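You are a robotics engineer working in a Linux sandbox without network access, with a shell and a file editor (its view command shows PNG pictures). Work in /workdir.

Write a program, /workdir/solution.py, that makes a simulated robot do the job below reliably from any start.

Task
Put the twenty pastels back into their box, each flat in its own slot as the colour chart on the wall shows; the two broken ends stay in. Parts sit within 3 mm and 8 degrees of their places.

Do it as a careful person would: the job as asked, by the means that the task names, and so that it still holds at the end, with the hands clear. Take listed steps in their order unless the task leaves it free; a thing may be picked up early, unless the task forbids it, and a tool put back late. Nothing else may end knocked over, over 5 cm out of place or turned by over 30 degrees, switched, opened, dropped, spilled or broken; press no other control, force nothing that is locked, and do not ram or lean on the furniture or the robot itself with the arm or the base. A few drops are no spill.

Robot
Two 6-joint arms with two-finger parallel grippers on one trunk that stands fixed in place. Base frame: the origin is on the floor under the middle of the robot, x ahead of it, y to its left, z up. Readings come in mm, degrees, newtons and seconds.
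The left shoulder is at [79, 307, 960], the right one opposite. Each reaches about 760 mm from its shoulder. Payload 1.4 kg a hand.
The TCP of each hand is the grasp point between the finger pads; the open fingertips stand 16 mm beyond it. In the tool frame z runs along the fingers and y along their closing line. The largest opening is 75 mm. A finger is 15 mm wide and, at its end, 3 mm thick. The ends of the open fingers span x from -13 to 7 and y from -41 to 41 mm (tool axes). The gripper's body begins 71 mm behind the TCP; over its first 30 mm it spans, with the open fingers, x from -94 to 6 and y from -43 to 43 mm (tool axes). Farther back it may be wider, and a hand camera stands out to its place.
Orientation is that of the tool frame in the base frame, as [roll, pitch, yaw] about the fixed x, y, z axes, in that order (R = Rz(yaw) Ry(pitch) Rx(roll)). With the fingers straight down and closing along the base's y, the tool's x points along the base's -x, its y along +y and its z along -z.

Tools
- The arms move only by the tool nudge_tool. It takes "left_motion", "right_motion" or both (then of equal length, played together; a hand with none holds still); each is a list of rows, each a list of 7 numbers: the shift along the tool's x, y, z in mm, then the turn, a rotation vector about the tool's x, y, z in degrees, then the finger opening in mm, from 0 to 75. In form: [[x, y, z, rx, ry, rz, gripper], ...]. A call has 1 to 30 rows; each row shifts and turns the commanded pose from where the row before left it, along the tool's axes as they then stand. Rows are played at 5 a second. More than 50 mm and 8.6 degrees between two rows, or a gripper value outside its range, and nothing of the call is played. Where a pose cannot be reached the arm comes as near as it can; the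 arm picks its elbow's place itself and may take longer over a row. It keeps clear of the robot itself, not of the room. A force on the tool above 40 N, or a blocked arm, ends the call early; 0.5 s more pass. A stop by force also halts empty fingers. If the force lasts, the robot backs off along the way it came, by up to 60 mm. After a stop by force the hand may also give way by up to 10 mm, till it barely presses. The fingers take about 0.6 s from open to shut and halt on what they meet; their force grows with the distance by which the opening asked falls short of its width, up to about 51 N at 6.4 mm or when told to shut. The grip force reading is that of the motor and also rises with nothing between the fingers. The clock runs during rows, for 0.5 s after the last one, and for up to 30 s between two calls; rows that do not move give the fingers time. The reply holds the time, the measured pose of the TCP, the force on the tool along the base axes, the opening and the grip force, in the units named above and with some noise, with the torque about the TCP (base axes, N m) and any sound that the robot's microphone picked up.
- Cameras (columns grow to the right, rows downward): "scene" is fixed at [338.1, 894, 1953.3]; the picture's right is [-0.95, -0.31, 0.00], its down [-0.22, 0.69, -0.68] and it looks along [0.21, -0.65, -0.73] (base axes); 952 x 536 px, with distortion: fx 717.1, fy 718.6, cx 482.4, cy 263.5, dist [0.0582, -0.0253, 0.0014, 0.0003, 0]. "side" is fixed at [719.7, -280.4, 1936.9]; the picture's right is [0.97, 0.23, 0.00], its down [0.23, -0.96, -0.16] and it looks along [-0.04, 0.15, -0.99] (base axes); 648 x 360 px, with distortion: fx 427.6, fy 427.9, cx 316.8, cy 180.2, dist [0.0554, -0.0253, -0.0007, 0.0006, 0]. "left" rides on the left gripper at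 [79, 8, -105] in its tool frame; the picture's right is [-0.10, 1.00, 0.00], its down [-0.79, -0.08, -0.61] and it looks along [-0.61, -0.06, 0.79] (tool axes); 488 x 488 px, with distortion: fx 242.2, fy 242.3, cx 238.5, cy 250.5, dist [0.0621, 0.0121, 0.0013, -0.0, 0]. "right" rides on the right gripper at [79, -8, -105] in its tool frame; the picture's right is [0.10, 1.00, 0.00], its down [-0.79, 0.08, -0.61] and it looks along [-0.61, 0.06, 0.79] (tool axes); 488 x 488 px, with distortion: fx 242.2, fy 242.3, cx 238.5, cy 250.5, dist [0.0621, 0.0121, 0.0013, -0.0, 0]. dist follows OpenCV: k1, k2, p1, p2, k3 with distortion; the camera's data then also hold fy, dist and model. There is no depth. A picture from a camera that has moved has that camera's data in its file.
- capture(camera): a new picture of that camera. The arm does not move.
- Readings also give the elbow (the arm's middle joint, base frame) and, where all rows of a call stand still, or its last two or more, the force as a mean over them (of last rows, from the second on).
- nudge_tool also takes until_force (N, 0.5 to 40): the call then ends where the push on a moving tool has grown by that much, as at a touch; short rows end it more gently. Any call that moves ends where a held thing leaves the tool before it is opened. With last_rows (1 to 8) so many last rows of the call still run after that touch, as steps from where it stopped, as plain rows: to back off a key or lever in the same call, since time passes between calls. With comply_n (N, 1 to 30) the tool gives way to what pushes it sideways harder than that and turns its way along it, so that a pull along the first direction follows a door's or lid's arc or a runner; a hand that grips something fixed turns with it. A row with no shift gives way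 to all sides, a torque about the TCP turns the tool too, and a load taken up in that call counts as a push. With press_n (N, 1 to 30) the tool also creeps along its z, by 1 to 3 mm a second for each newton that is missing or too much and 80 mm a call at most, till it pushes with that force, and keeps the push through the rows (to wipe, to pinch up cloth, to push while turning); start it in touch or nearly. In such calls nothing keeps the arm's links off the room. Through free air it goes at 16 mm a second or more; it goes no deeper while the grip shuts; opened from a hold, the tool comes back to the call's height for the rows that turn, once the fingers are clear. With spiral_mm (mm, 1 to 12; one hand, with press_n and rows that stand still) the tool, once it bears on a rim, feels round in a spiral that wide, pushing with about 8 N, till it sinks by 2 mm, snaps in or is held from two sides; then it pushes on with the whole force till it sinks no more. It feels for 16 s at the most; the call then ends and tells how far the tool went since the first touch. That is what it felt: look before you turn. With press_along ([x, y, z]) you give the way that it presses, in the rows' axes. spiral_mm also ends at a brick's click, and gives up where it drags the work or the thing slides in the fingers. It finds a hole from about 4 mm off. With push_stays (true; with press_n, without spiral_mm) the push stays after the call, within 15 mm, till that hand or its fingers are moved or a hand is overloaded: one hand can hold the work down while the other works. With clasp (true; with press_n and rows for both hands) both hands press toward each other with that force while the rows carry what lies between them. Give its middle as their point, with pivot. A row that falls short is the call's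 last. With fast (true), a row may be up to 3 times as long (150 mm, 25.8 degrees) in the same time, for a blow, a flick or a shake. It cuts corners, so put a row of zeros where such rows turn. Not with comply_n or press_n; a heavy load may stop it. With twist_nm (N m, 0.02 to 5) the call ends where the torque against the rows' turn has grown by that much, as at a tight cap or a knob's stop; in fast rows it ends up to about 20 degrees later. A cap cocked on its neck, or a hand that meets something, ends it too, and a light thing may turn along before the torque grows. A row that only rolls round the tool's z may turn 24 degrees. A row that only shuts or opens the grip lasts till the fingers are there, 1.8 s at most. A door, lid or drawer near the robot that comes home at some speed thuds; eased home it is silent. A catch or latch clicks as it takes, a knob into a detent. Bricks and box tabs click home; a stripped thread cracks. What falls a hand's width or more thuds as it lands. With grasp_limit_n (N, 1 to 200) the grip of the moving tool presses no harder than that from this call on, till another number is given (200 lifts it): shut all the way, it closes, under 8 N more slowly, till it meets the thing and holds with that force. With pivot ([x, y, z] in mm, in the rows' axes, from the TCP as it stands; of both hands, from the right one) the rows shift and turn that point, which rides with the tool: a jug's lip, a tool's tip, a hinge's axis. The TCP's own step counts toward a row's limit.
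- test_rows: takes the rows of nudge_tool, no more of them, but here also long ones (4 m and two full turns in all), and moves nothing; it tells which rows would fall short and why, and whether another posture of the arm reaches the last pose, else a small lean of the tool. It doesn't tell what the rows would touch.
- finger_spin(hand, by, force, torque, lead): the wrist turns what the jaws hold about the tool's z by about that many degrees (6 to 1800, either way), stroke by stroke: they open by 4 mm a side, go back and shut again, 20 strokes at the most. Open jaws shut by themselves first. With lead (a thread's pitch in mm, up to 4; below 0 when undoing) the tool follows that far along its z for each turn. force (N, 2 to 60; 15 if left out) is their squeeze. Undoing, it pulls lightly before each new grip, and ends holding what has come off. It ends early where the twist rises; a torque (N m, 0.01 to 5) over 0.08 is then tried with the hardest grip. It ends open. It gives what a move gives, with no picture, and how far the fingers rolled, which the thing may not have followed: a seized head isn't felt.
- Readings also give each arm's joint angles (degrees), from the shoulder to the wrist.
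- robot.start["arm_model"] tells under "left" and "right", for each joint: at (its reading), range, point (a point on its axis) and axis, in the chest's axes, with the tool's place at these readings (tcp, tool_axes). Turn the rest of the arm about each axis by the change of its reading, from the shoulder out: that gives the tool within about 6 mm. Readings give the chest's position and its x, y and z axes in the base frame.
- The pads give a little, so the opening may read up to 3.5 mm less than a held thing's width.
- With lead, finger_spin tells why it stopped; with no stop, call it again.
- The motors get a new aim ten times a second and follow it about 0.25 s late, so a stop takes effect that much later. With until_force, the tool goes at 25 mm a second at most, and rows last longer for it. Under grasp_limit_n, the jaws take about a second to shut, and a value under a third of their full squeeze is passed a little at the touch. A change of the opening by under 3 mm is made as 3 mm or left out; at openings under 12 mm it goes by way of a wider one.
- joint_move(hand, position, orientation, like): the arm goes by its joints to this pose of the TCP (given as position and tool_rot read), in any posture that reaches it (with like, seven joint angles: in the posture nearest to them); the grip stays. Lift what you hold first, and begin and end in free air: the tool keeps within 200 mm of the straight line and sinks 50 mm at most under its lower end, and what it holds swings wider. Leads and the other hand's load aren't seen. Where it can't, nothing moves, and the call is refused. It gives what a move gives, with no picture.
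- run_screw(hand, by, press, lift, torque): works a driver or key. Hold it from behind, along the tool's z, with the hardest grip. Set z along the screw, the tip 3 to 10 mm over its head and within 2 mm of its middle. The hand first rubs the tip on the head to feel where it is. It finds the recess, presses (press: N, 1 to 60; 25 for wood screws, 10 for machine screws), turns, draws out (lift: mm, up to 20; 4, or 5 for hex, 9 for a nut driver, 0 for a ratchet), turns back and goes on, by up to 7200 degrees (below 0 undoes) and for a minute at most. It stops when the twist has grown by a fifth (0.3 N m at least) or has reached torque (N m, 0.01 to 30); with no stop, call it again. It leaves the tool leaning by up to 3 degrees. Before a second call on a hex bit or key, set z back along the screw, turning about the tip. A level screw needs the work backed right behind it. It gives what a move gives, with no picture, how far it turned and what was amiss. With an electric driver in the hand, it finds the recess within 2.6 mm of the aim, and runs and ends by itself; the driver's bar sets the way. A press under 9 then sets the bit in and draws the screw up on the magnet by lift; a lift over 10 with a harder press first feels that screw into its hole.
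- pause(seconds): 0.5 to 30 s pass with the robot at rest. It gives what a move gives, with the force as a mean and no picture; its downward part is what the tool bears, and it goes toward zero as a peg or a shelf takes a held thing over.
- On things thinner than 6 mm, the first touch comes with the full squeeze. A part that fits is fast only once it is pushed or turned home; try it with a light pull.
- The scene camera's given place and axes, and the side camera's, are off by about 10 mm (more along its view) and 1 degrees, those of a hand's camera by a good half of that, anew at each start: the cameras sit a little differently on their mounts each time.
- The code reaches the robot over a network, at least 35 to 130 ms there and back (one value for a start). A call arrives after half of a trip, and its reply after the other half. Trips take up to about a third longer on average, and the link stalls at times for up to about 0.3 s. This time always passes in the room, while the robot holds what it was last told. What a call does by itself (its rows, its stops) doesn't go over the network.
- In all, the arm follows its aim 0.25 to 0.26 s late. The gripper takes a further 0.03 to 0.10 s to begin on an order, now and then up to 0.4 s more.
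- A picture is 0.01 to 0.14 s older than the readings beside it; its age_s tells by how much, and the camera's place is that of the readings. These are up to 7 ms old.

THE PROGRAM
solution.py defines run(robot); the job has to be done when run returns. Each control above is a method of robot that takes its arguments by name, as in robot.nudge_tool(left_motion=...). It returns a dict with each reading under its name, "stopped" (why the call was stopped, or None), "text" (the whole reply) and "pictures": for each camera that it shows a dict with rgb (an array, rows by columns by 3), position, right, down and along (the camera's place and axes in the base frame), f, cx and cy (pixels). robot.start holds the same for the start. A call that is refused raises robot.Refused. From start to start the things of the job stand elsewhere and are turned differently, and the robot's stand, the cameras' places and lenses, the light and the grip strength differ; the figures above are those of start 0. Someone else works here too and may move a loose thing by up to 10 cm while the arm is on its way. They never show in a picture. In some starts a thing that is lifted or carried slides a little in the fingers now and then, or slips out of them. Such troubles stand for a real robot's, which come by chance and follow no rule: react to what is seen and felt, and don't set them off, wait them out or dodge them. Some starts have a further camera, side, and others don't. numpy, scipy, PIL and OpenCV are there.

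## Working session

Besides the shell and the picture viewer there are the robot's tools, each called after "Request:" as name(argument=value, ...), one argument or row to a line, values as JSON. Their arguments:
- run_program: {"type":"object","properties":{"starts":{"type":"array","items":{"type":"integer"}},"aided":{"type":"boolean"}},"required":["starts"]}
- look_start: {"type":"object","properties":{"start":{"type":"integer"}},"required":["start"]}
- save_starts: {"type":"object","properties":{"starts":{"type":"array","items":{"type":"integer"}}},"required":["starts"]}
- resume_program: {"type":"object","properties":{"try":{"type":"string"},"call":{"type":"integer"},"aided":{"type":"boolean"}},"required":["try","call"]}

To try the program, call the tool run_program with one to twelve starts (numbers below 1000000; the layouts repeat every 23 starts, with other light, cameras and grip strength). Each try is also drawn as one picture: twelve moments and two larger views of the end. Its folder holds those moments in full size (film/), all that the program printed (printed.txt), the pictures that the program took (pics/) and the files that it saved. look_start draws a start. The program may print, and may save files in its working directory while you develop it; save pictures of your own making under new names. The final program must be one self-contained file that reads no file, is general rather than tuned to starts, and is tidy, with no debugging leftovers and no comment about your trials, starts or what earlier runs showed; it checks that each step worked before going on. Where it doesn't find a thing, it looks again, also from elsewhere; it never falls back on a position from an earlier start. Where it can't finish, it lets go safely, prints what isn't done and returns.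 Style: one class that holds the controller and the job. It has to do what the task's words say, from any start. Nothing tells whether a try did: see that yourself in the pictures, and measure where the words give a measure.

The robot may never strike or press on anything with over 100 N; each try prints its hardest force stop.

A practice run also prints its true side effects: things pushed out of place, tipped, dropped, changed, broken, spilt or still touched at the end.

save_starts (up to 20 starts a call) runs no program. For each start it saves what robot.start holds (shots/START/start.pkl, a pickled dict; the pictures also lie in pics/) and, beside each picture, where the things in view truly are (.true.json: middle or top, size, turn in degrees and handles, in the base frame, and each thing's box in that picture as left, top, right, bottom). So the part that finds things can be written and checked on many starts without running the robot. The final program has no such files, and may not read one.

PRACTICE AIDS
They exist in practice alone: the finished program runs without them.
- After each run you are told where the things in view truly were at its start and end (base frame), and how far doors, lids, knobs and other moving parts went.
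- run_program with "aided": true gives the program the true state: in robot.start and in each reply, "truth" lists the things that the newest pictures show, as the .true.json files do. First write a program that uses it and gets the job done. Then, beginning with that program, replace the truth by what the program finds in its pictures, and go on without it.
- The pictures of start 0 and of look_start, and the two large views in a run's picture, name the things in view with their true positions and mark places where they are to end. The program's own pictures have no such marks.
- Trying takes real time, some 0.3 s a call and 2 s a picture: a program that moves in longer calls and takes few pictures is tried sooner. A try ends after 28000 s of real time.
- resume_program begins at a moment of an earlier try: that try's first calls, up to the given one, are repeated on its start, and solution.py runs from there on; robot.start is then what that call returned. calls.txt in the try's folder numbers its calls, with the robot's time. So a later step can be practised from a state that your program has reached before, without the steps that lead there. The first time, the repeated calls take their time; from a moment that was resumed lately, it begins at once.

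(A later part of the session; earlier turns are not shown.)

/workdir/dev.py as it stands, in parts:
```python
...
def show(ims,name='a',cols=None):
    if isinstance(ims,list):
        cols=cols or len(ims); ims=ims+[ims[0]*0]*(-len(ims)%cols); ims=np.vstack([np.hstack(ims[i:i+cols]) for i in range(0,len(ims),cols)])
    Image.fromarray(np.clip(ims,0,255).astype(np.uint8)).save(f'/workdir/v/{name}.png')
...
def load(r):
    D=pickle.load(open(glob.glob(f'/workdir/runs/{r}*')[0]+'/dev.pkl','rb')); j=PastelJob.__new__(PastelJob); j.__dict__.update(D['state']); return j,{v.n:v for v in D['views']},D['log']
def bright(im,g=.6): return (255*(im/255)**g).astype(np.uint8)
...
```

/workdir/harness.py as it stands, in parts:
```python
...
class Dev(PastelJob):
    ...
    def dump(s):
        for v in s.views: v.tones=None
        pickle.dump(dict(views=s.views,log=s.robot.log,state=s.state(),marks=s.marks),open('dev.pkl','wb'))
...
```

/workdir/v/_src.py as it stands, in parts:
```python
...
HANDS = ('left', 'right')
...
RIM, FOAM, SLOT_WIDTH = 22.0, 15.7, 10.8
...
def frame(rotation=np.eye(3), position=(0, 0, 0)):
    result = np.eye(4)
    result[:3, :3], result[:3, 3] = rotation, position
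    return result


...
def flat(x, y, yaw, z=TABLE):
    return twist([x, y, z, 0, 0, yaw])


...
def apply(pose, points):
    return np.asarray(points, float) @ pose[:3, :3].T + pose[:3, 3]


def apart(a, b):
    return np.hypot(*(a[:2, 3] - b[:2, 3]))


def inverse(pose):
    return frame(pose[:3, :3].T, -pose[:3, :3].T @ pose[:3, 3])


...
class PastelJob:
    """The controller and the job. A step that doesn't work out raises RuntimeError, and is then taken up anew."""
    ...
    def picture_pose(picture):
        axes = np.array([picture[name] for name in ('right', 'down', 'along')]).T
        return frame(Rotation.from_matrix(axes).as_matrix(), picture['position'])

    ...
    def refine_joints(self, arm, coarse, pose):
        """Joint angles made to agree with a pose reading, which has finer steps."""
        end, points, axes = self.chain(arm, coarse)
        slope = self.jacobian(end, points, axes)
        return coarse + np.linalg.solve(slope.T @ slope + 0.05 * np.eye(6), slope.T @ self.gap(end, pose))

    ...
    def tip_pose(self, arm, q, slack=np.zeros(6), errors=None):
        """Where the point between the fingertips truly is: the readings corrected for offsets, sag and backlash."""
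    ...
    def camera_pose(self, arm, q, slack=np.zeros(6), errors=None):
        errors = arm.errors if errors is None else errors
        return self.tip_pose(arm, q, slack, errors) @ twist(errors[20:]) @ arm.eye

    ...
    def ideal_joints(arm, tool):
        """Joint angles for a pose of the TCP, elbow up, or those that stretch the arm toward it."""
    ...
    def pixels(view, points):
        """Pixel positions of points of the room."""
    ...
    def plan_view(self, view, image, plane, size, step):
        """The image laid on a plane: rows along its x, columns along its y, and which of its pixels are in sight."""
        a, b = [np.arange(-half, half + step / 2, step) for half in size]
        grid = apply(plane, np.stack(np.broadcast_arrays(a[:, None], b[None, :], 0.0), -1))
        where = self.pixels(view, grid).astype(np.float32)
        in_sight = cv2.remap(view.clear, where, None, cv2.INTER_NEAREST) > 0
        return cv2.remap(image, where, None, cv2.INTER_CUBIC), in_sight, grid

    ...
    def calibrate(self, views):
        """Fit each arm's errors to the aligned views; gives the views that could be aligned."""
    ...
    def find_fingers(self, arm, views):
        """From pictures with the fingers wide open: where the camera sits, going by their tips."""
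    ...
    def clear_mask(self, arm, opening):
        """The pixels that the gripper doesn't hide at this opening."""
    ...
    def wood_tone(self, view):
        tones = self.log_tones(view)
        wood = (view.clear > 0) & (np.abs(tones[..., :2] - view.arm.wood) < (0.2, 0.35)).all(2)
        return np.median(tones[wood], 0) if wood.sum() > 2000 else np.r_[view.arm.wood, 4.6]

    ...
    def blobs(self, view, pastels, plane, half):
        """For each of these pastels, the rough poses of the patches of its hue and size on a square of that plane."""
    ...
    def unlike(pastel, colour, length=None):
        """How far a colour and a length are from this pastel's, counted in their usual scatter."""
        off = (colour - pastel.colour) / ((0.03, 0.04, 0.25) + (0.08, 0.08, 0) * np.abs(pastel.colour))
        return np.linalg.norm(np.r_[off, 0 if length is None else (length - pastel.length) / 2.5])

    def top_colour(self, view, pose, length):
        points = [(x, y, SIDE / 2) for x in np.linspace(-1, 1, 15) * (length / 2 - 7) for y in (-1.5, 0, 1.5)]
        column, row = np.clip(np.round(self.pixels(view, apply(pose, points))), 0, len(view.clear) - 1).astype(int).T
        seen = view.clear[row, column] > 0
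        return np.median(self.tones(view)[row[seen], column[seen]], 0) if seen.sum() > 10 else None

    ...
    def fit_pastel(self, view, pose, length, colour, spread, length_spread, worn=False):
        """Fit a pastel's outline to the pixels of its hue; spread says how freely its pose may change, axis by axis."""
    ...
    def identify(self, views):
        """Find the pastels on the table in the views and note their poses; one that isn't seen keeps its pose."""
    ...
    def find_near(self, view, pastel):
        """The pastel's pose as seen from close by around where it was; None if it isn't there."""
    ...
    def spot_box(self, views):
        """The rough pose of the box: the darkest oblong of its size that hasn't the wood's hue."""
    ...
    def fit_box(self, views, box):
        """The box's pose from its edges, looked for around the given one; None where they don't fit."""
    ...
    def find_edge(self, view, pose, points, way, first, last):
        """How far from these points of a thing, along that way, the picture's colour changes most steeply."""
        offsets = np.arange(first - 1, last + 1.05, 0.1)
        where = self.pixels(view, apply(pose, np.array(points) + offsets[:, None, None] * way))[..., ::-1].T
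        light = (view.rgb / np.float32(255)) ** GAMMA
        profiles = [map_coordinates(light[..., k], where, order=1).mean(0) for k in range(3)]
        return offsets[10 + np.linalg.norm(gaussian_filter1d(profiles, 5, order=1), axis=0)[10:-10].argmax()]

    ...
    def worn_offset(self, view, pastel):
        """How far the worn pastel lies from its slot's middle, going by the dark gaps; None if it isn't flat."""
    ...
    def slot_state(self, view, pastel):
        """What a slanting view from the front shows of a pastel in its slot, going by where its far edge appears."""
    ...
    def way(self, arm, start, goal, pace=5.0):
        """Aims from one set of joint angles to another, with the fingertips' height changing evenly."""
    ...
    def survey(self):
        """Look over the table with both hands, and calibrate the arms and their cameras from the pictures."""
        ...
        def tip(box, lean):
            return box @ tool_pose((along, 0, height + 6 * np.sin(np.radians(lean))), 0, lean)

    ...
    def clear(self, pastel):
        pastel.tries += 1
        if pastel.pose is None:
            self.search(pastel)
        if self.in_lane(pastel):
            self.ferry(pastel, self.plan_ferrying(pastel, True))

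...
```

```bash
cd /workdir && cat >> dev.py <<'EOF'
def plain(run):
    """Views of a run without dev.pkl, calibrated from its survey."""
    import json
    r=glob.glob(f'/workdir/runs/{run}')[0]; s=r.split('start')[1]
    st=pickle.load(open(f'/workdir/shots/{s}/start.pkl','rb')); j=PastelJob(Record(start=st,Refused=KeyError))
    fs=sorted((int(f.split('/')[-1].split('_')[0]),f) for h in HANDS for f in glob.glob(r+f'/pics/*_{h}.png'))[2:]
    def view(n,f,width=75):
        a=j.arms['right' in f.split('/')[-1]]; P=j.picture_pose(json.load(open(f[:-3]+'json')))@inverse(a.mount); q=j.refine_joints(a,j.ideal_joints(a,P),P)
        return Record(n=n,arm=a,q=q,slack=np.zeros(6),rgb=np.array(Image.open(f).convert('RGB')),tones=None,tip=j.tip_pose(a,q),pose=j.camera_pose(a,q),clear=j.clear_mask(a,width))
    if os.path.exists(r+'/cal.pkl'): j.arms,V=pickle.load(open(r+'/cal.pkl','rb'))
    else:
        V=[view(*x) for x in fs[:24]]
        for a in j.arms:
            own=[v for v in V if v.arm is a]; j.find_fingers(a,own)
            for v in own: v.pose,v.clear=j.camera_pose(a,v.q,v.slack),j.clear_mask(a,75)
            a.wood=np.median([j.wood_tone(v)[:2] for v in own],0)
        V=j.calibrate(V); pickle.dump((j.arms,V),open(r+'/cal.pkl','wb'))
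    j.busy=j.arms[0]; F={n-1:f for n,f in fs}
    return j,V,sorted(F),lambda n,width=75:view(n,F[n],width)
EOF
cat > t142.py <<'EOF'
from dev import *
j,V,N,get=plain('051_start147')
print(len(V),[a.wood for a in j.arms])
j.identify(V); print([(p.name,p.pose[:2,3].round()) for p in j.pastels if p.pose is not None and 'ora' in p.name],[p.name for p in j.pastels if p.pose is None])
ims=[]
for name,pose in (('dark orange',flat(547,237,118,765)),('light orange',flat(640,-90,30,765))):
    p=next(p for p in j.pastels if p.name==name)
    for v in V:
        c=j.pixels(v,pose[:3,3]); way=v.pose[:3,3]-pose[:3,3]
        if (c>10).all() and (c<478).all() and v.clear[int(c[1]),int(c[0])] and np.hypot(*way[:2])<1.7*way[2]:
            B=[b for _,b in j.blobs(v,[p],flat(*v.pose[:2,3],0,765),300) if apart(b,pose)<45]
            S=[j.fit_pastel(v,b,p.length,j.top_colour(v,b,p.length),(5,5,0,0,0,8),10) for b in B]
            print(name,v.n,v.arm.hand,(way[2]/np.linalg.norm(way)).round(2),[(b[:2,3].round(),j.top_colour(v,b,p.length),s and (round(s.misfit,2),round(s.shown,2),round(s.length))) for b,s in zip(B,S)])
            im,cl,g=j.plan_view(v,v.rgb,flat(*pose[:2,3],0,765),(60,60),.5); ims.append(im)
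show(ims,cols=6)
EOF
python3 t142.py
```

```text
24 [array([  0.38,   0.59], dtype=float32), array([  0.37,   0.61], dtype=float32)]
[] ['light orange', 'dark orange']
dark orange 6 left 0.71 []
dark orange 9 left 0.66 []
dark orange 27 left 0.69 []
dark orange 34 left 0.94 []
dark orange 38 left 0.87 [(array([552.00, 243.00]), array([  0.16,   0.09,  -0.12], dtype=float32), (np.float64(0.27), np.float64(0.9), 42))]
dark orange 41 left 0.85 []
light orange 13 left 0.78 []
light orange 24 left 0.51 []
light orange 66 right 0.75 []
light orange 70 right 0.66 []
light orange 73 right 0.69 []
light orange 84 right 0.68 []
```

View /workdir/v/a.png

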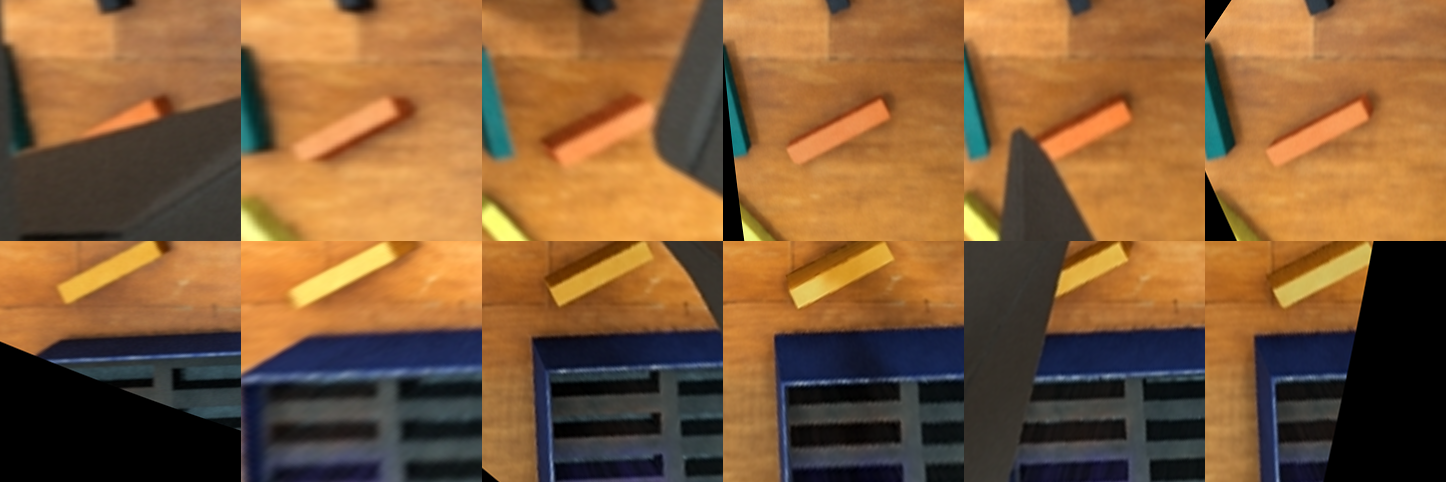

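```bash
cd /workdir && cat > t143.py <<'EOF'
from dev import *
j,V,N,get=plain('051_start147')
for name,pose in (('dark orange',flat(551,238.5,118,765)),('light orange',flat(594,-93,118,765))):
    p=next(p for p in j.pastels if p.name==name); print(name,p.colour)
    for v in V:
        c=j.pixels(v,pose[:3,3]); way=v.pose[:3,3]-pose[:3,3]
        if (c>10).all() and (c<478).all() and v.clear[int(c[1]),int(c[0])] and np.hypot(*way[:2])<1.7*way[2]:
            print(v.n,v.arm.hand,way/np.linalg.norm(way),j.top_colour(v,pose,50),[j.top_colour(v,pose@flat(0,d,0,0)@frame(position=(0,0,-10)),50) for d in(-20,20)])
for p in j.pastels: p.pose=None
j.identify(V)
for p in j.pastels:
    if p.pose is None: continue
    C=[]
    for v in V:
        c=j.pixels(v,p.pose[:3,3]); way=v.pose[:3,3]-p.pose[:3,3]
        if (c>10).all() and (c<478).all() and v.clear[int(c[1]),int(c[0])] and np.hypot(*way[:2])<1.0*way[2]:
            col=j.top_colour(v,p.pose,p.length); C.append(round(j.unlike(p,col),1))
    print(p.name,C)
EOF
python3 t143.py | sed 's/np.float64//g; s/array//g; s/, dtype=float32//g'; ls runs/*/dev.pkl | wc -l; du -sh runs; df -h /workdir | tail -1
```

```text
dark orange [  0.24   0.13   0.09]
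9 left [ -0.04   0.75   0.66] [  0.00  -0.16   0.21] [([ -0.02,  -0.02,   0.03]), ([  0.05,   0.09,  -0.13])]
27 left [ -0.39  -0.61   0.69] [  0.10  -0.04   0.01] [None, ([  0.10,   0.28,  -0.45])]
34 left [ -0.35   0.05   0.94] [  0.10  -0.05   0.23] [([  0.02,   0.09,  -0.02]), ([  0.07,   0.09,  -0.12])]
38 left [ -0.49  -0.06   0.87] [  0.17   0.05   0.01] [([  0.04,   0.12,  -0.23]), ([  0.09,   0.17,  -0.36])]
41 left [ -0.45   0.29   0.85] [  0.08  -0.07   0.26] [([  0.01,   0.06,   0.07]), ([  0.04,  -0.02,  -0.02])]
light orange [ -0.06   0.65   0.13]
13 left [ -0.26   0.51   0.82] [ -0.11   0.35   0.13] [([  0.04,  -0.08,  -0.16]), ([  0.02,  -0.02,   0.01])]
20 left [ -0.34   0.72   0.60] [ -0.30   0.02   0.39] [([  0.07,   0.16,  -0.04]), ([  0.01,   0.12,   0.12])]
24 left [ -0.37   0.76   0.54] [ -0.28   0.07   0.33] [([  0.08,   0.17,  -0.11]), ([  0.02,   0.12,   0.07])]
66 right [ -0.46  -0.35   0.82] [ -0.10   0.39   0.10] [([  0.13,   0.30,  -0.37]), ([  0.08,   0.22,  -0.16])]
70 right [ -0.59  -0.27   0.76] [ -0.07   0.48   0.12] [([  0.15,   0.36,  -0.32]), ([  0.08,   0.23,  -0.06])]
73 right [ -0.60   0.25   0.76] [ -0.14   0.27   0.19] [([  0.10,   0.20,  -0.19]), None]
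77 right [ -0.82   0.16   0.56] [ -0.15   0.22   0.20] [None, ([  0.08,   0.20,  -0.15])]
84 right [ -0.57  -0.37   0.73] [ -0.25   0.05   0.43] [([  0.12,   0.36,  -0.14]), ([  0.03,   0.20,   0.10])]
91 right [ -0.64  -0.52   0.56] [ -0.12   0.30   0.21] [([  0.01,   0.34,  -0.07]), ([  0.09,   0.21,  -0.16])]
yellow [(5.9), (0.3), (4.5)]
light green [(0.7), (0.6), (0.8), (0.5), (0.6), (0.6), (0.6), (0.5), (0.9)]
teal [(0.8), (0.9), (1.0), (1.3)]
dark green [(0.3), (1.0), (0.9), (1.0), (1.3)]
sky blue [(3.6), (4.0), (3.4), (1.4), (0.4), (0.4)]
royal blue [(1.1), (0.8), (0.6), (0.5), (0.7), (1.3), (0.9)]
navy blue [(1.3), (0.8), (1.1), (0.5), (0.7), (0.8), (0.5), (1.5), (0.2), (0.3)]
umber [(0.3), (0.4), (0.7), (0.7), (0.5), (0.4), (0.7)]
dark grey [(0.5), (0.5), (0.5), (0.5), (0.9), (0.4)]
black [(2.3), (2.5), (0.7), (0.4), (0.8), (2.1)]
white [(0.7), (0.7), (1.3), (1.7), (0.7), (1.2), (1.4), (1.3)]
ochre [(0.5), (1.3), (2.1), (2.4)]
peach [(0.5), (0.4), (2.5), (0.9), (1.6), (2.2), (2.3)]
red [(2.9), (0.5), (2.9), (0.7)]
magenta [(2.4), (0.3), (0.3), (1.4), (1.1), (0.4)]
violet [(0.6), (0.6), (0.6), (0.8), (0.8), (0.9), (1.0), (1.1)]
sienna [(0.4), (1.0), (0.5), (1.4), (0.7), (1.7)]
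dark brown [(1.2), (1.2), (0.9)]
69
16G	runs
/dev/vda        252G   18G   65G  22% /
```

```bash
cd /workdir && cat > t144.py <<'EOF'
from dev import *
import sys
j,V,N,get=plain(sys.argv[1]); a,b=int(sys.argv[2]),int(sys.argv[3])
print(N[a:b if b else None])
ims=[]
for n in N[a:b if b else None]:
    v=get(n); im=cv2.resize(bright(v.rgb[130:330,120:360]),None,fx=1.5,fy=1.5,interpolation=cv2.INTER_CUBIC); cv2.putText(im,f'{n} {v.arm.hand}',(3,14),0,.5,(255,255,0),1); ims.append(im)
show(ims,cols=4)
EOF
python3 t144.py 051_start150 -20 0; tail -75 runs/051_start150/calls.txt | awk '{printf "%s:%s:%s ", $1,$2,substr($4,1,3)}'
```

```text
[1219, 1222, 1225, 1228, 1231, 1234, 1238, 1240, 1243, 1246, 1257, 1263, 1265, 1269, 1274, 1279, 1283, 1287, 1296, 1299]
1164:1953.7:cap 1165:1955.0:nud 1166:1957.5:nud 1167:1957.6:cap 1168:1958.9:nud 1169:1961.3:nud 1170:1961.4:cap 1171:1963.1:nud 1172:1964.6:nud 1173:1967.0:nud 1174:1967.1:cap 1175:1969.6:nud 1176:1969.7:cap 1177:1971.0:nud 1178:1973.4:nud 1179:1973.5:cap 1180:1974.8:nud 1181:1977.2:nud 1182:1977.4:cap 1183:1979.0:nud 1184:1980.1:nud 1185:1981.1:nud 1186:1982.5:nud 1187:1987.4:nud 1188:1988.3:joi 1189:1991.8:nud 1190:1992.6:joi 1191:1995.0:nud 1192:1995.1:cap 1193:1996.9:nud 1194:1999.3:nud 1195:2001.1:nud 1196:2002.4:nud 1197:2004.8:nud 1198:2004.9:cap 1199:2007.5:nud 1200:2007.6:cap 1201:2010.6:nud 1202:2011.4:joi 1203:2013.9:nud 1204:2014.1:cap 1205:2015.5:nud 1206:2017.2:nud 1207:2018.0:joi 1208:2020.4:nud 1209:2020.5:cap 1210:2021.9:nud 1211:2023.4:nud 1212:2024.2:joi 1213:2026.7:nud 1214:2026.8:cap 1215:2028.4:nud 1216:2031.0:nud 1217:2031.9:joi 1218:2032.0:cap 1219:2034.8:nud 1220:2035.6:joi 1221:2038.2:nud 1222:2038.3:cap 1223:2040.8:nud 1224:2043.3:nud 1225:2049.9:nud 1226:2050.8:nud 1227:2052.2:nud 1228:2054.3:nud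 1229:2056.0:nud 1230:2056.8:joi 1231:2056.9:cap 1232:2058.5:nud 1233:2059.3:joi 1234:2059.4:cap 1235:2061.0:nud 1236:2061.9:joi 1237:2065.2:nud 1238:2066.1:joi 
```

View /workdir/v/a.png

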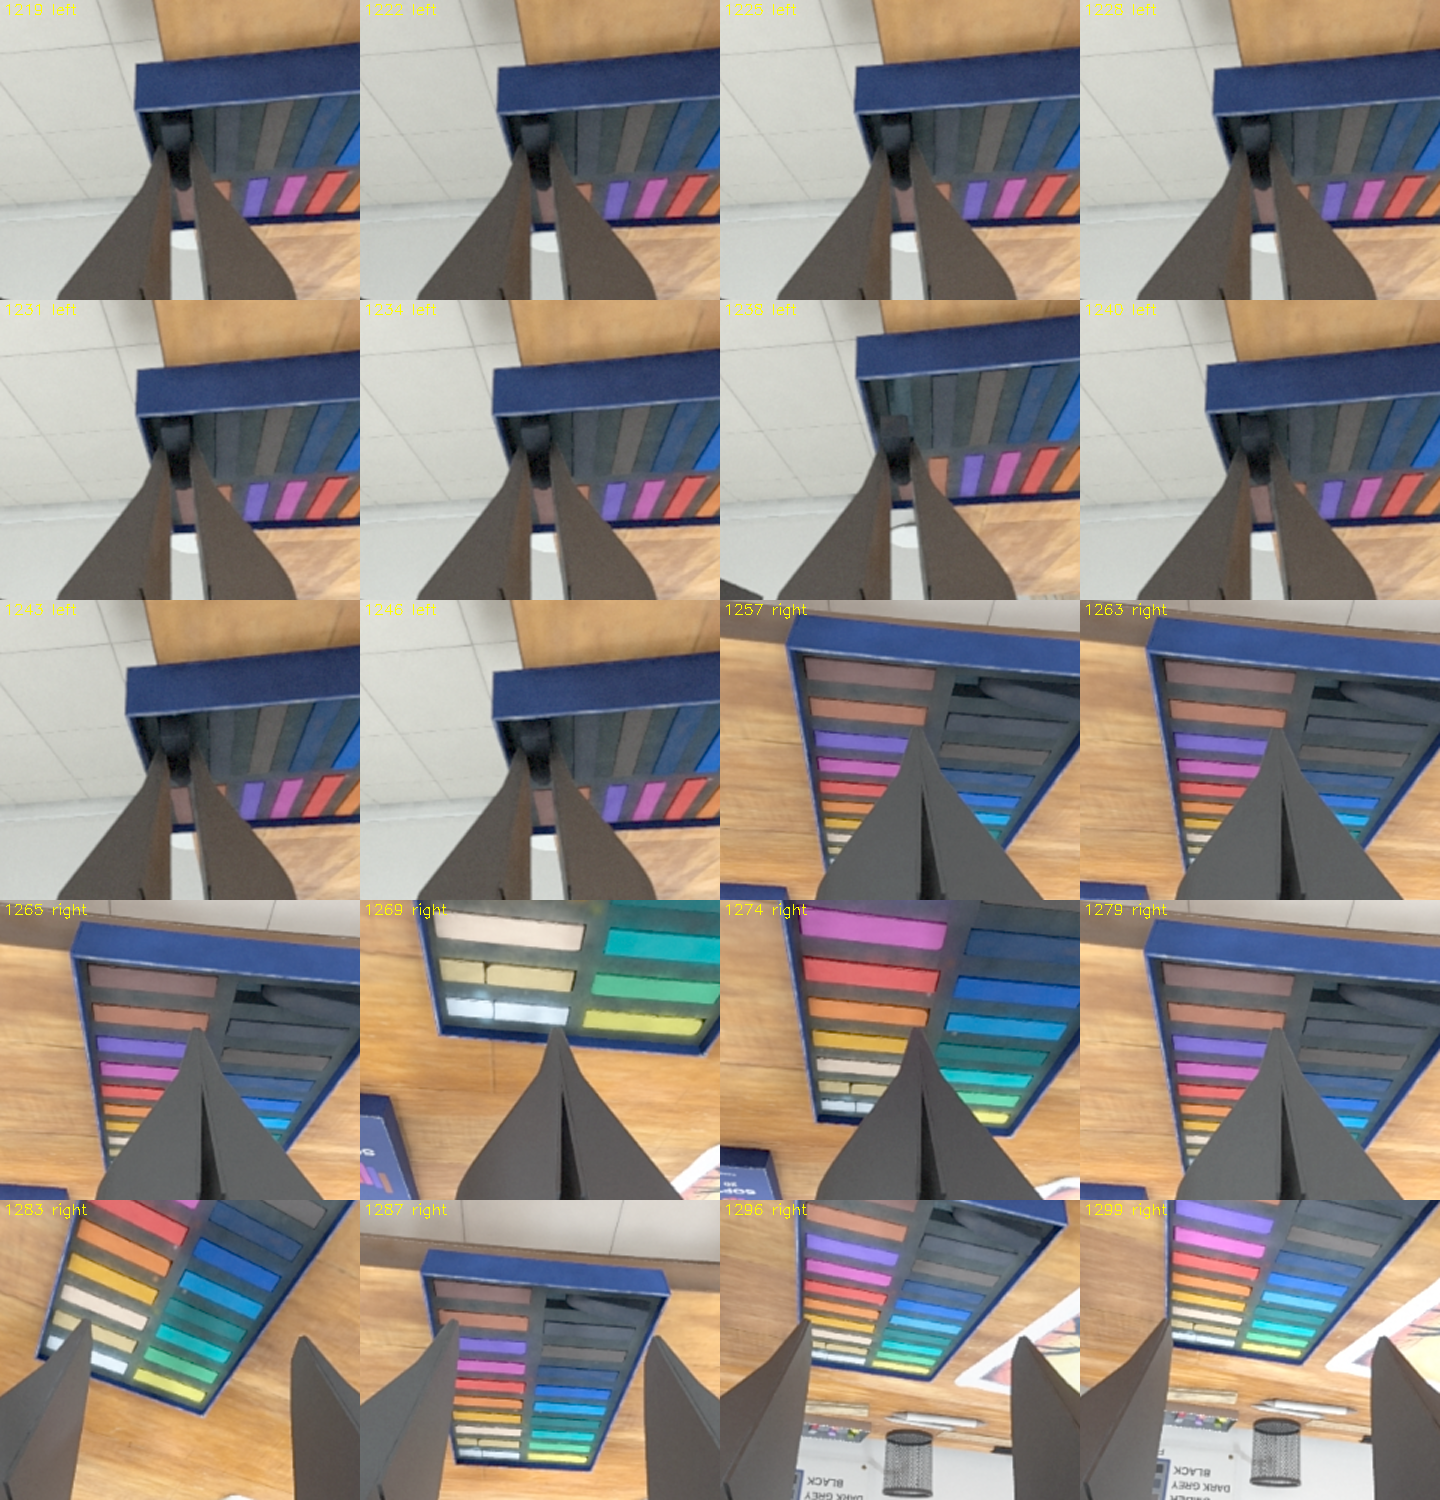

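```bash
cd /workdir && cat > t145.py <<'EOF'
from dev import *
j,V,N,get=plain('051_start150')
p=j.pastels[9]
for q in j.pastels: q.home=q is not p
ims=[]
for n in (1257,1263,1265,1279):
    v=get(n,0); b=j.fit_box([v],j.spot_box([v]))
    if b is None: b=j.fit_box([v],j.box)
    j.box=b
    span=p.size*.7
    edges=np.array([j.find_edge(v,j.box,[(*p.slot+(0,part*span),FOAM) for part in parts],(1,0,0),2.5,11) for parts in np.linspace(-.3,.3,27).reshape(3,9)])
    print(n,b[:3,3],j.slot_state(v,p),j.worn_offset(v,p),edges)
    im,_,_=j.plan_view(v,bright(v.rgb,.45),b@flat(*p.slot,0,FOAM),(22,40),.2); ims.append(im)
print([n for n in N if 1130<n<1220])
show(ims,cols=2)
ims=[]
for n in [n for n in N if 1130<n<1220][-12:]:
    v=get(n); im=cv2.resize(bright(v.rgb[110:330,120:360]),None,fx=1.5,fy=1.5,interpolation=cv2.INTER_CUBIC); cv2.putText(im,f'{n} {v.arm.hand}',(3,14),0,.5,(255,255,0),1); ims.append(im)
show(ims,'b',cols=4)
EOF
python3 t145.py
```

```text
Traceback (most recent call last):
  File "/workdir/t145.py", line 12, in <module>
    print(n,b[:3,3],j.slot_state(v,p),j.worn_offset(v,p),edges)
                    ~~~~~~~~~~~~^^^^^
  File "/workdir/v/_src.py", line 778, in slot_state
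    if pastel.worn and self.worn_offset(view, pastel) is not None:
                       ~~~~~~~~~~~~~~~~^^^^^^^^^^^^^^
  File "/workdir/v/_src.py", line 765, in worn_offset
    self.say('worn', likeness, offset)
    ^^^^^^^^
AttributeError: 'PastelJob' object has no attribute 'say'. Did you mean: 'lay'?
```

View /workdir/v/a.png

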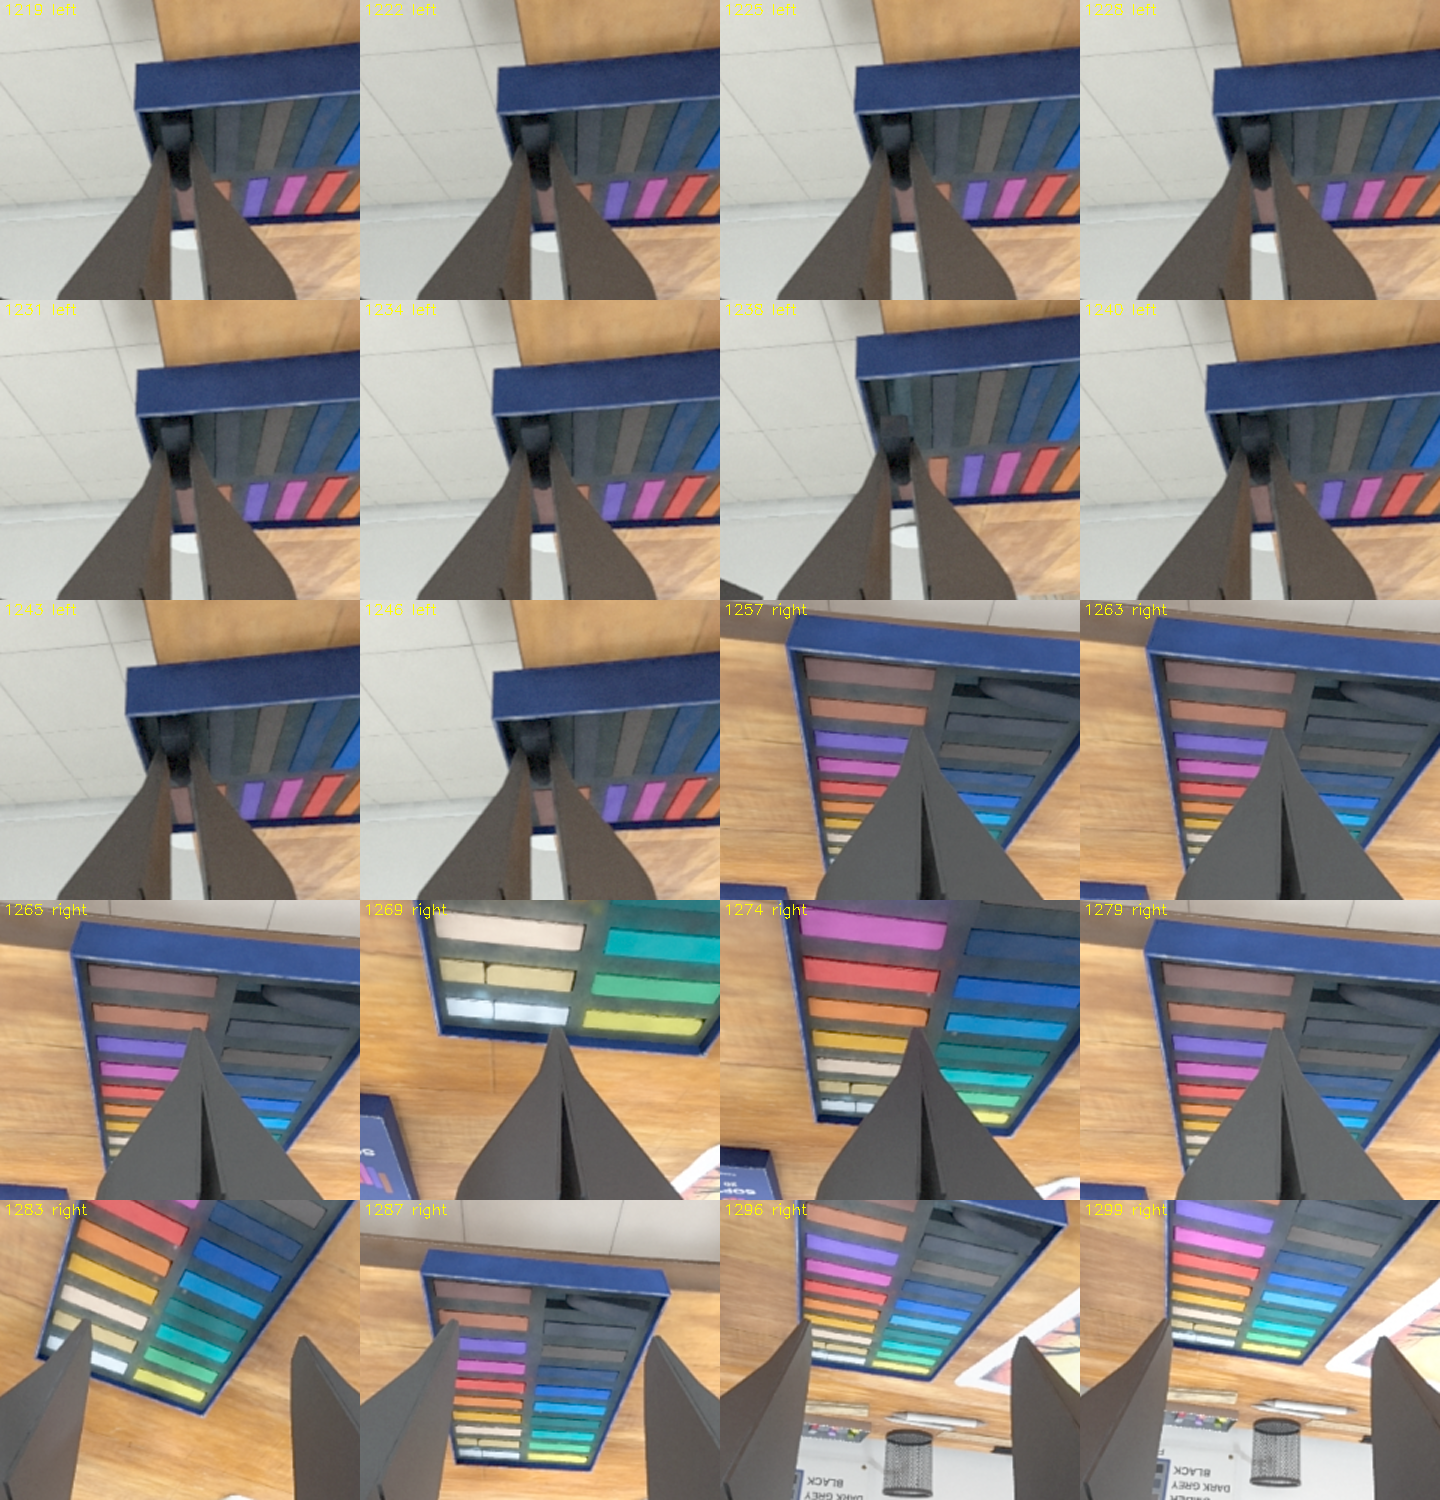

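View /workdir/v/b.png

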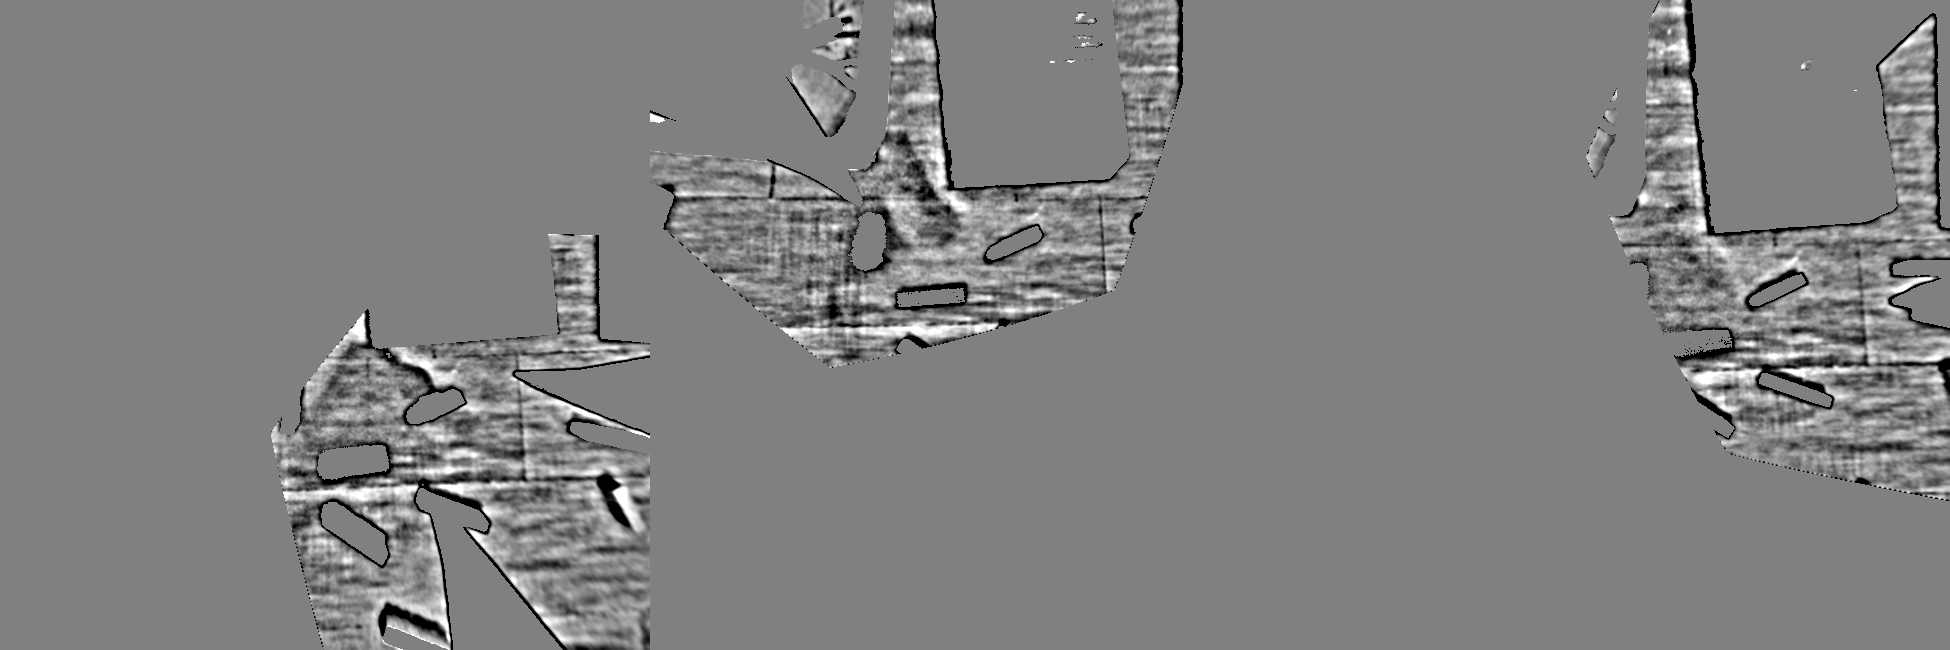

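```bash
cd /workdir && echo "PastelJob.say=lambda s,*a:None" >> dev.py && sed -i 's/^p=j.pastels\[9\]/p=j.pastels[9]; j.say=print/' t145.py && python3 t145.py
```

```text
worn 0.7707413957045677 5.0
worn 0.7707413957045677 5.0
1257 [434.40 -168.10 759.52] slanting None [  3.90   7.00   8.40]
worn 0.7836841038174176 5.0
worn 0.7836841038174176 5.0
1263 [433.92 -168.39 759.56] flat None [  3.80   6.20   8.40]
worn 0.7740140539484018 5.0
worn 0.7740140539484018 5.0
1265 [433.54 -168.29 759.50] flat None [  3.90   6.70   8.40]
worn 0.7674340974025164 5.0
worn 0.7674340974025164 5.0
1279 [434.22 -168.39 759.71] flat None [  3.80   4.10   8.70]
[1131, 1139, 1148, 1151, 1163, 1165, 1169, 1171, 1174, 1177, 1185, 1195, 1200, 1217, 1219]
```

View /workdir/v/a.png

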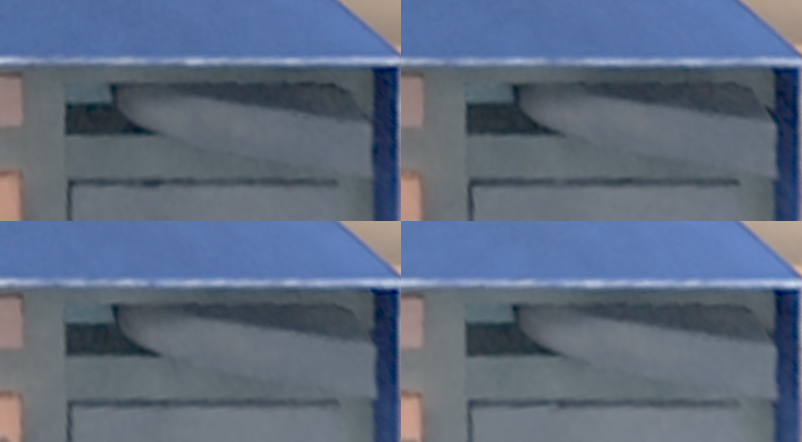

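View /workdir/v/b.png

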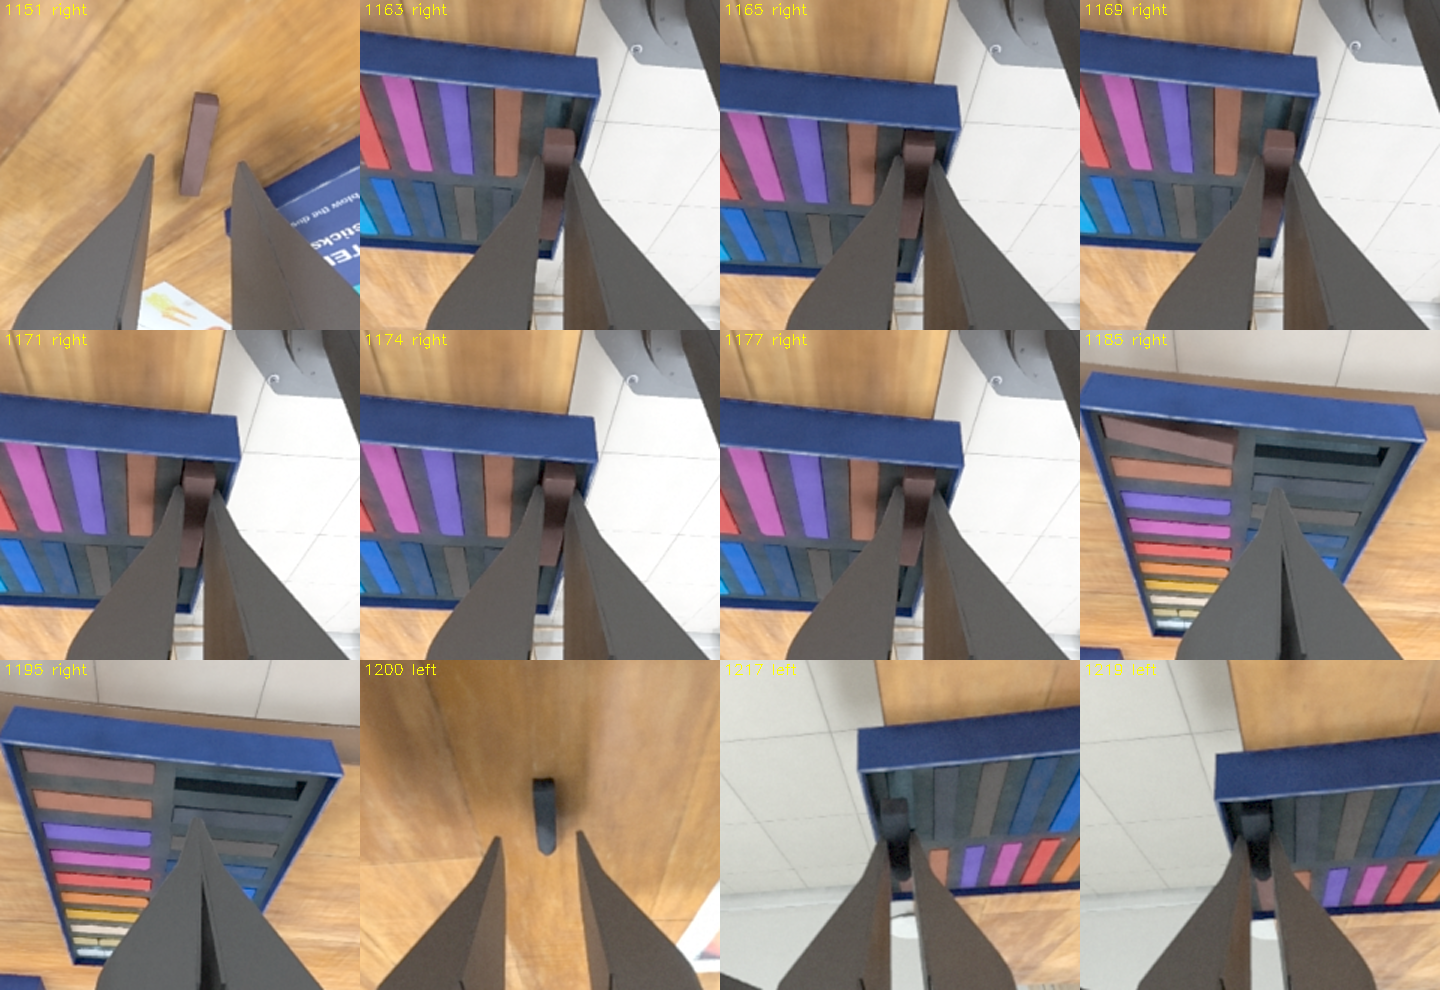

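```bash
cd /workdir && cat > t146.py <<'EOF'
from dev import *
j,V,N,get=plain('051_start150')
p=j.pastels[9]
for q in j.pastels: q.home=q is not p
v=get(1200,30); p.pose=flat(550,159,-91,765); j.box=None
for _,pose in j.blobs(v,[p],flat(*v.tip[:2,3],0,765),70): p.pose=pose
pose=j.find_near(v,p); print('pastel in tip',apply(inverse(v.tip),pose[:3,3]),p.taper,p.size)
j.box=flat(434,-168,3); ims=[]
for n in (1217,1219,1222,1225,1228,1231,1234,1238,1240,1243,1246):
    v=get(n,10); b=j.fit_box([v],j.box); j.box=b
    T=inverse(b)@v.tip
    print(n,b[:3,3],'tip',T[:3,3]-(*p.slot,FOAM),T[:3,2])
    if n in (1217,1219,1234,1238,1240,1246):
        c=j.pixels(v,v.tip[:3,3]).astype(int); o=c-(45,55); z=4
        im=cv2.resize(bright(v.rgb[o[1]:o[1]+100,o[0]:o[0]+90],.45),None,fx=z,fy=z,interpolation=cv2.INTER_CUBIC)
        P=(j.pixels(v,apply(b,[(*(p.slot+(x*5.4,y*27.4)),FOAM) for x,y in((1,1),(1,-1),(-1,-1),(-1,1))]))-o+.5)*z
        cv2.polylines(im,[np.int32(P)],True,(0,255,0),1); ims.append(im)
show(ims,cols=3)
EOF
python3 t146.py; awk '$1>=1166 && $1<=1200 {printf "%s:%s:%s ", $1,$2,substr($4,1,3)}' runs/051_start150/calls.txt
```

```text
1166:1957.5:nud 1167:1957.6:cap 1168:1958.9:nud 1169:1961.3:nud 1170:1961.4:cap 1171:1963.1:nud 1172:1964.6:nud 1173:1967.0:nud 1174:1967.1:cap 1175:1969.6:nud 1176:1969.7:cap 1177:1971.0:nud 1178:1973.4:nud 1179:1973.5:cap 1180:1974.8:nud 1181:1977.2:nud 1182:1977.4:cap 1183:1979.0:nud 1184:1980.1:nud 1185:1981.1:nud 1186:1982.5:nud 1187:1987.4:nud 1188:1988.3:joi 1189:1991.8:nud 1190:1992.6:joi 1191:1995.0:nud 1192:1995.1:cap 1193:1996.9:nud 1194:1999.3:nud 1195:2001.1:nud 1196:2002.4:nud 1197:2004.8:nud 1198:2004.9:cap 1199:2007.5:nud 1200:2007.6:cap Traceback (most recent call last):
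  File "/workdir/t146.py", line 7, in <module>
    pose=j.find_near(v,p); print('pastel in tip',apply(inverse(v.tip),pose[:3,3]),p.taper,p.size)
  File "/workdir/v/_src.py", line 612, in find_near
    or any(self.lies_at(other, seen.pose) for other in others)):
       ~~~^^^^^^^^^^^^^^^^^^^^^^^^^^^^^^^^^^^^^^^^^^^^^^^^^^^^
  File "/workdir/v/_src.py", line 612, in <genexpr>
    or any(self.lies_at(other, seen.pose) for other in others)):
           ~~~~~~~~~~~~^^^^^^^^^^^^^^^^^^
  File "/workdir/v/_src.py", line 591, in lies_at
    known = self.box @ flat(*pastel.slot, 90, 0) if pastel.home else pastel.pose
            ~~~~~~~~~^~~~~~~~~~~~~~~~~~~~~~~~~~~
ValueError: matmul: Input operand 0 does not have enough dimensions (has 0, gufunc core with signature (n?,k),(k,m?)->(n?,m?) requires 1)
```

```bash
cd /workdir && sed -i 's/; j.box=None$/; j.box=flat(434,-168,3)/' t146.py && python3 t146.py
```

```text
pastel in tip [ -7.24   2.14  27.36] -1.0 46
1217 [434.68 -167.89 760.01] tip [ -1.34   7.00  21.15] [  0.01  -0.42  -0.91]
1219 [434.97 -167.68 759.70] tip [ -0.86   6.05   6.68] [  0.00  -0.42  -0.91]
1222 [434.73 -167.99 759.92] tip [ -1.31   7.80   6.40] [ -0.00  -0.42  -0.91]
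1225 [434.85 -168.13 760.01] tip [ -0.52   7.15   6.28] [ -0.01  -0.42  -0.91]
1228 [434.90 -168.36 759.97] tip [  0.24   8.17   6.10] [ -0.01  -0.42  -0.91]
1231 [435.11 -168.28 759.83] tip [ -0.97   8.18   5.69] [ -0.01  -0.42  -0.91]
1234 [435.08 -168.17 759.91] tip [  0.27   7.45   5.55] [ -0.00  -0.42  -0.91]
1238 [434.12 -167.78 759.89] tip [ -0.47   7.28  22.45] [ -0.00  -0.42  -0.91]
1240 [434.43 -168.10 760.17] tip [  2.08   4.78   5.15] [ -0.00  -0.42  -0.91]
1243 [434.25 -167.88 759.96] tip [  1.93   4.97   4.09] [  0.00  -0.43  -0.90]
1246 [434.35 -167.69 760.15] tip [  0.15   6.89   3.63] [ -0.00  -0.42  -0.91]
```

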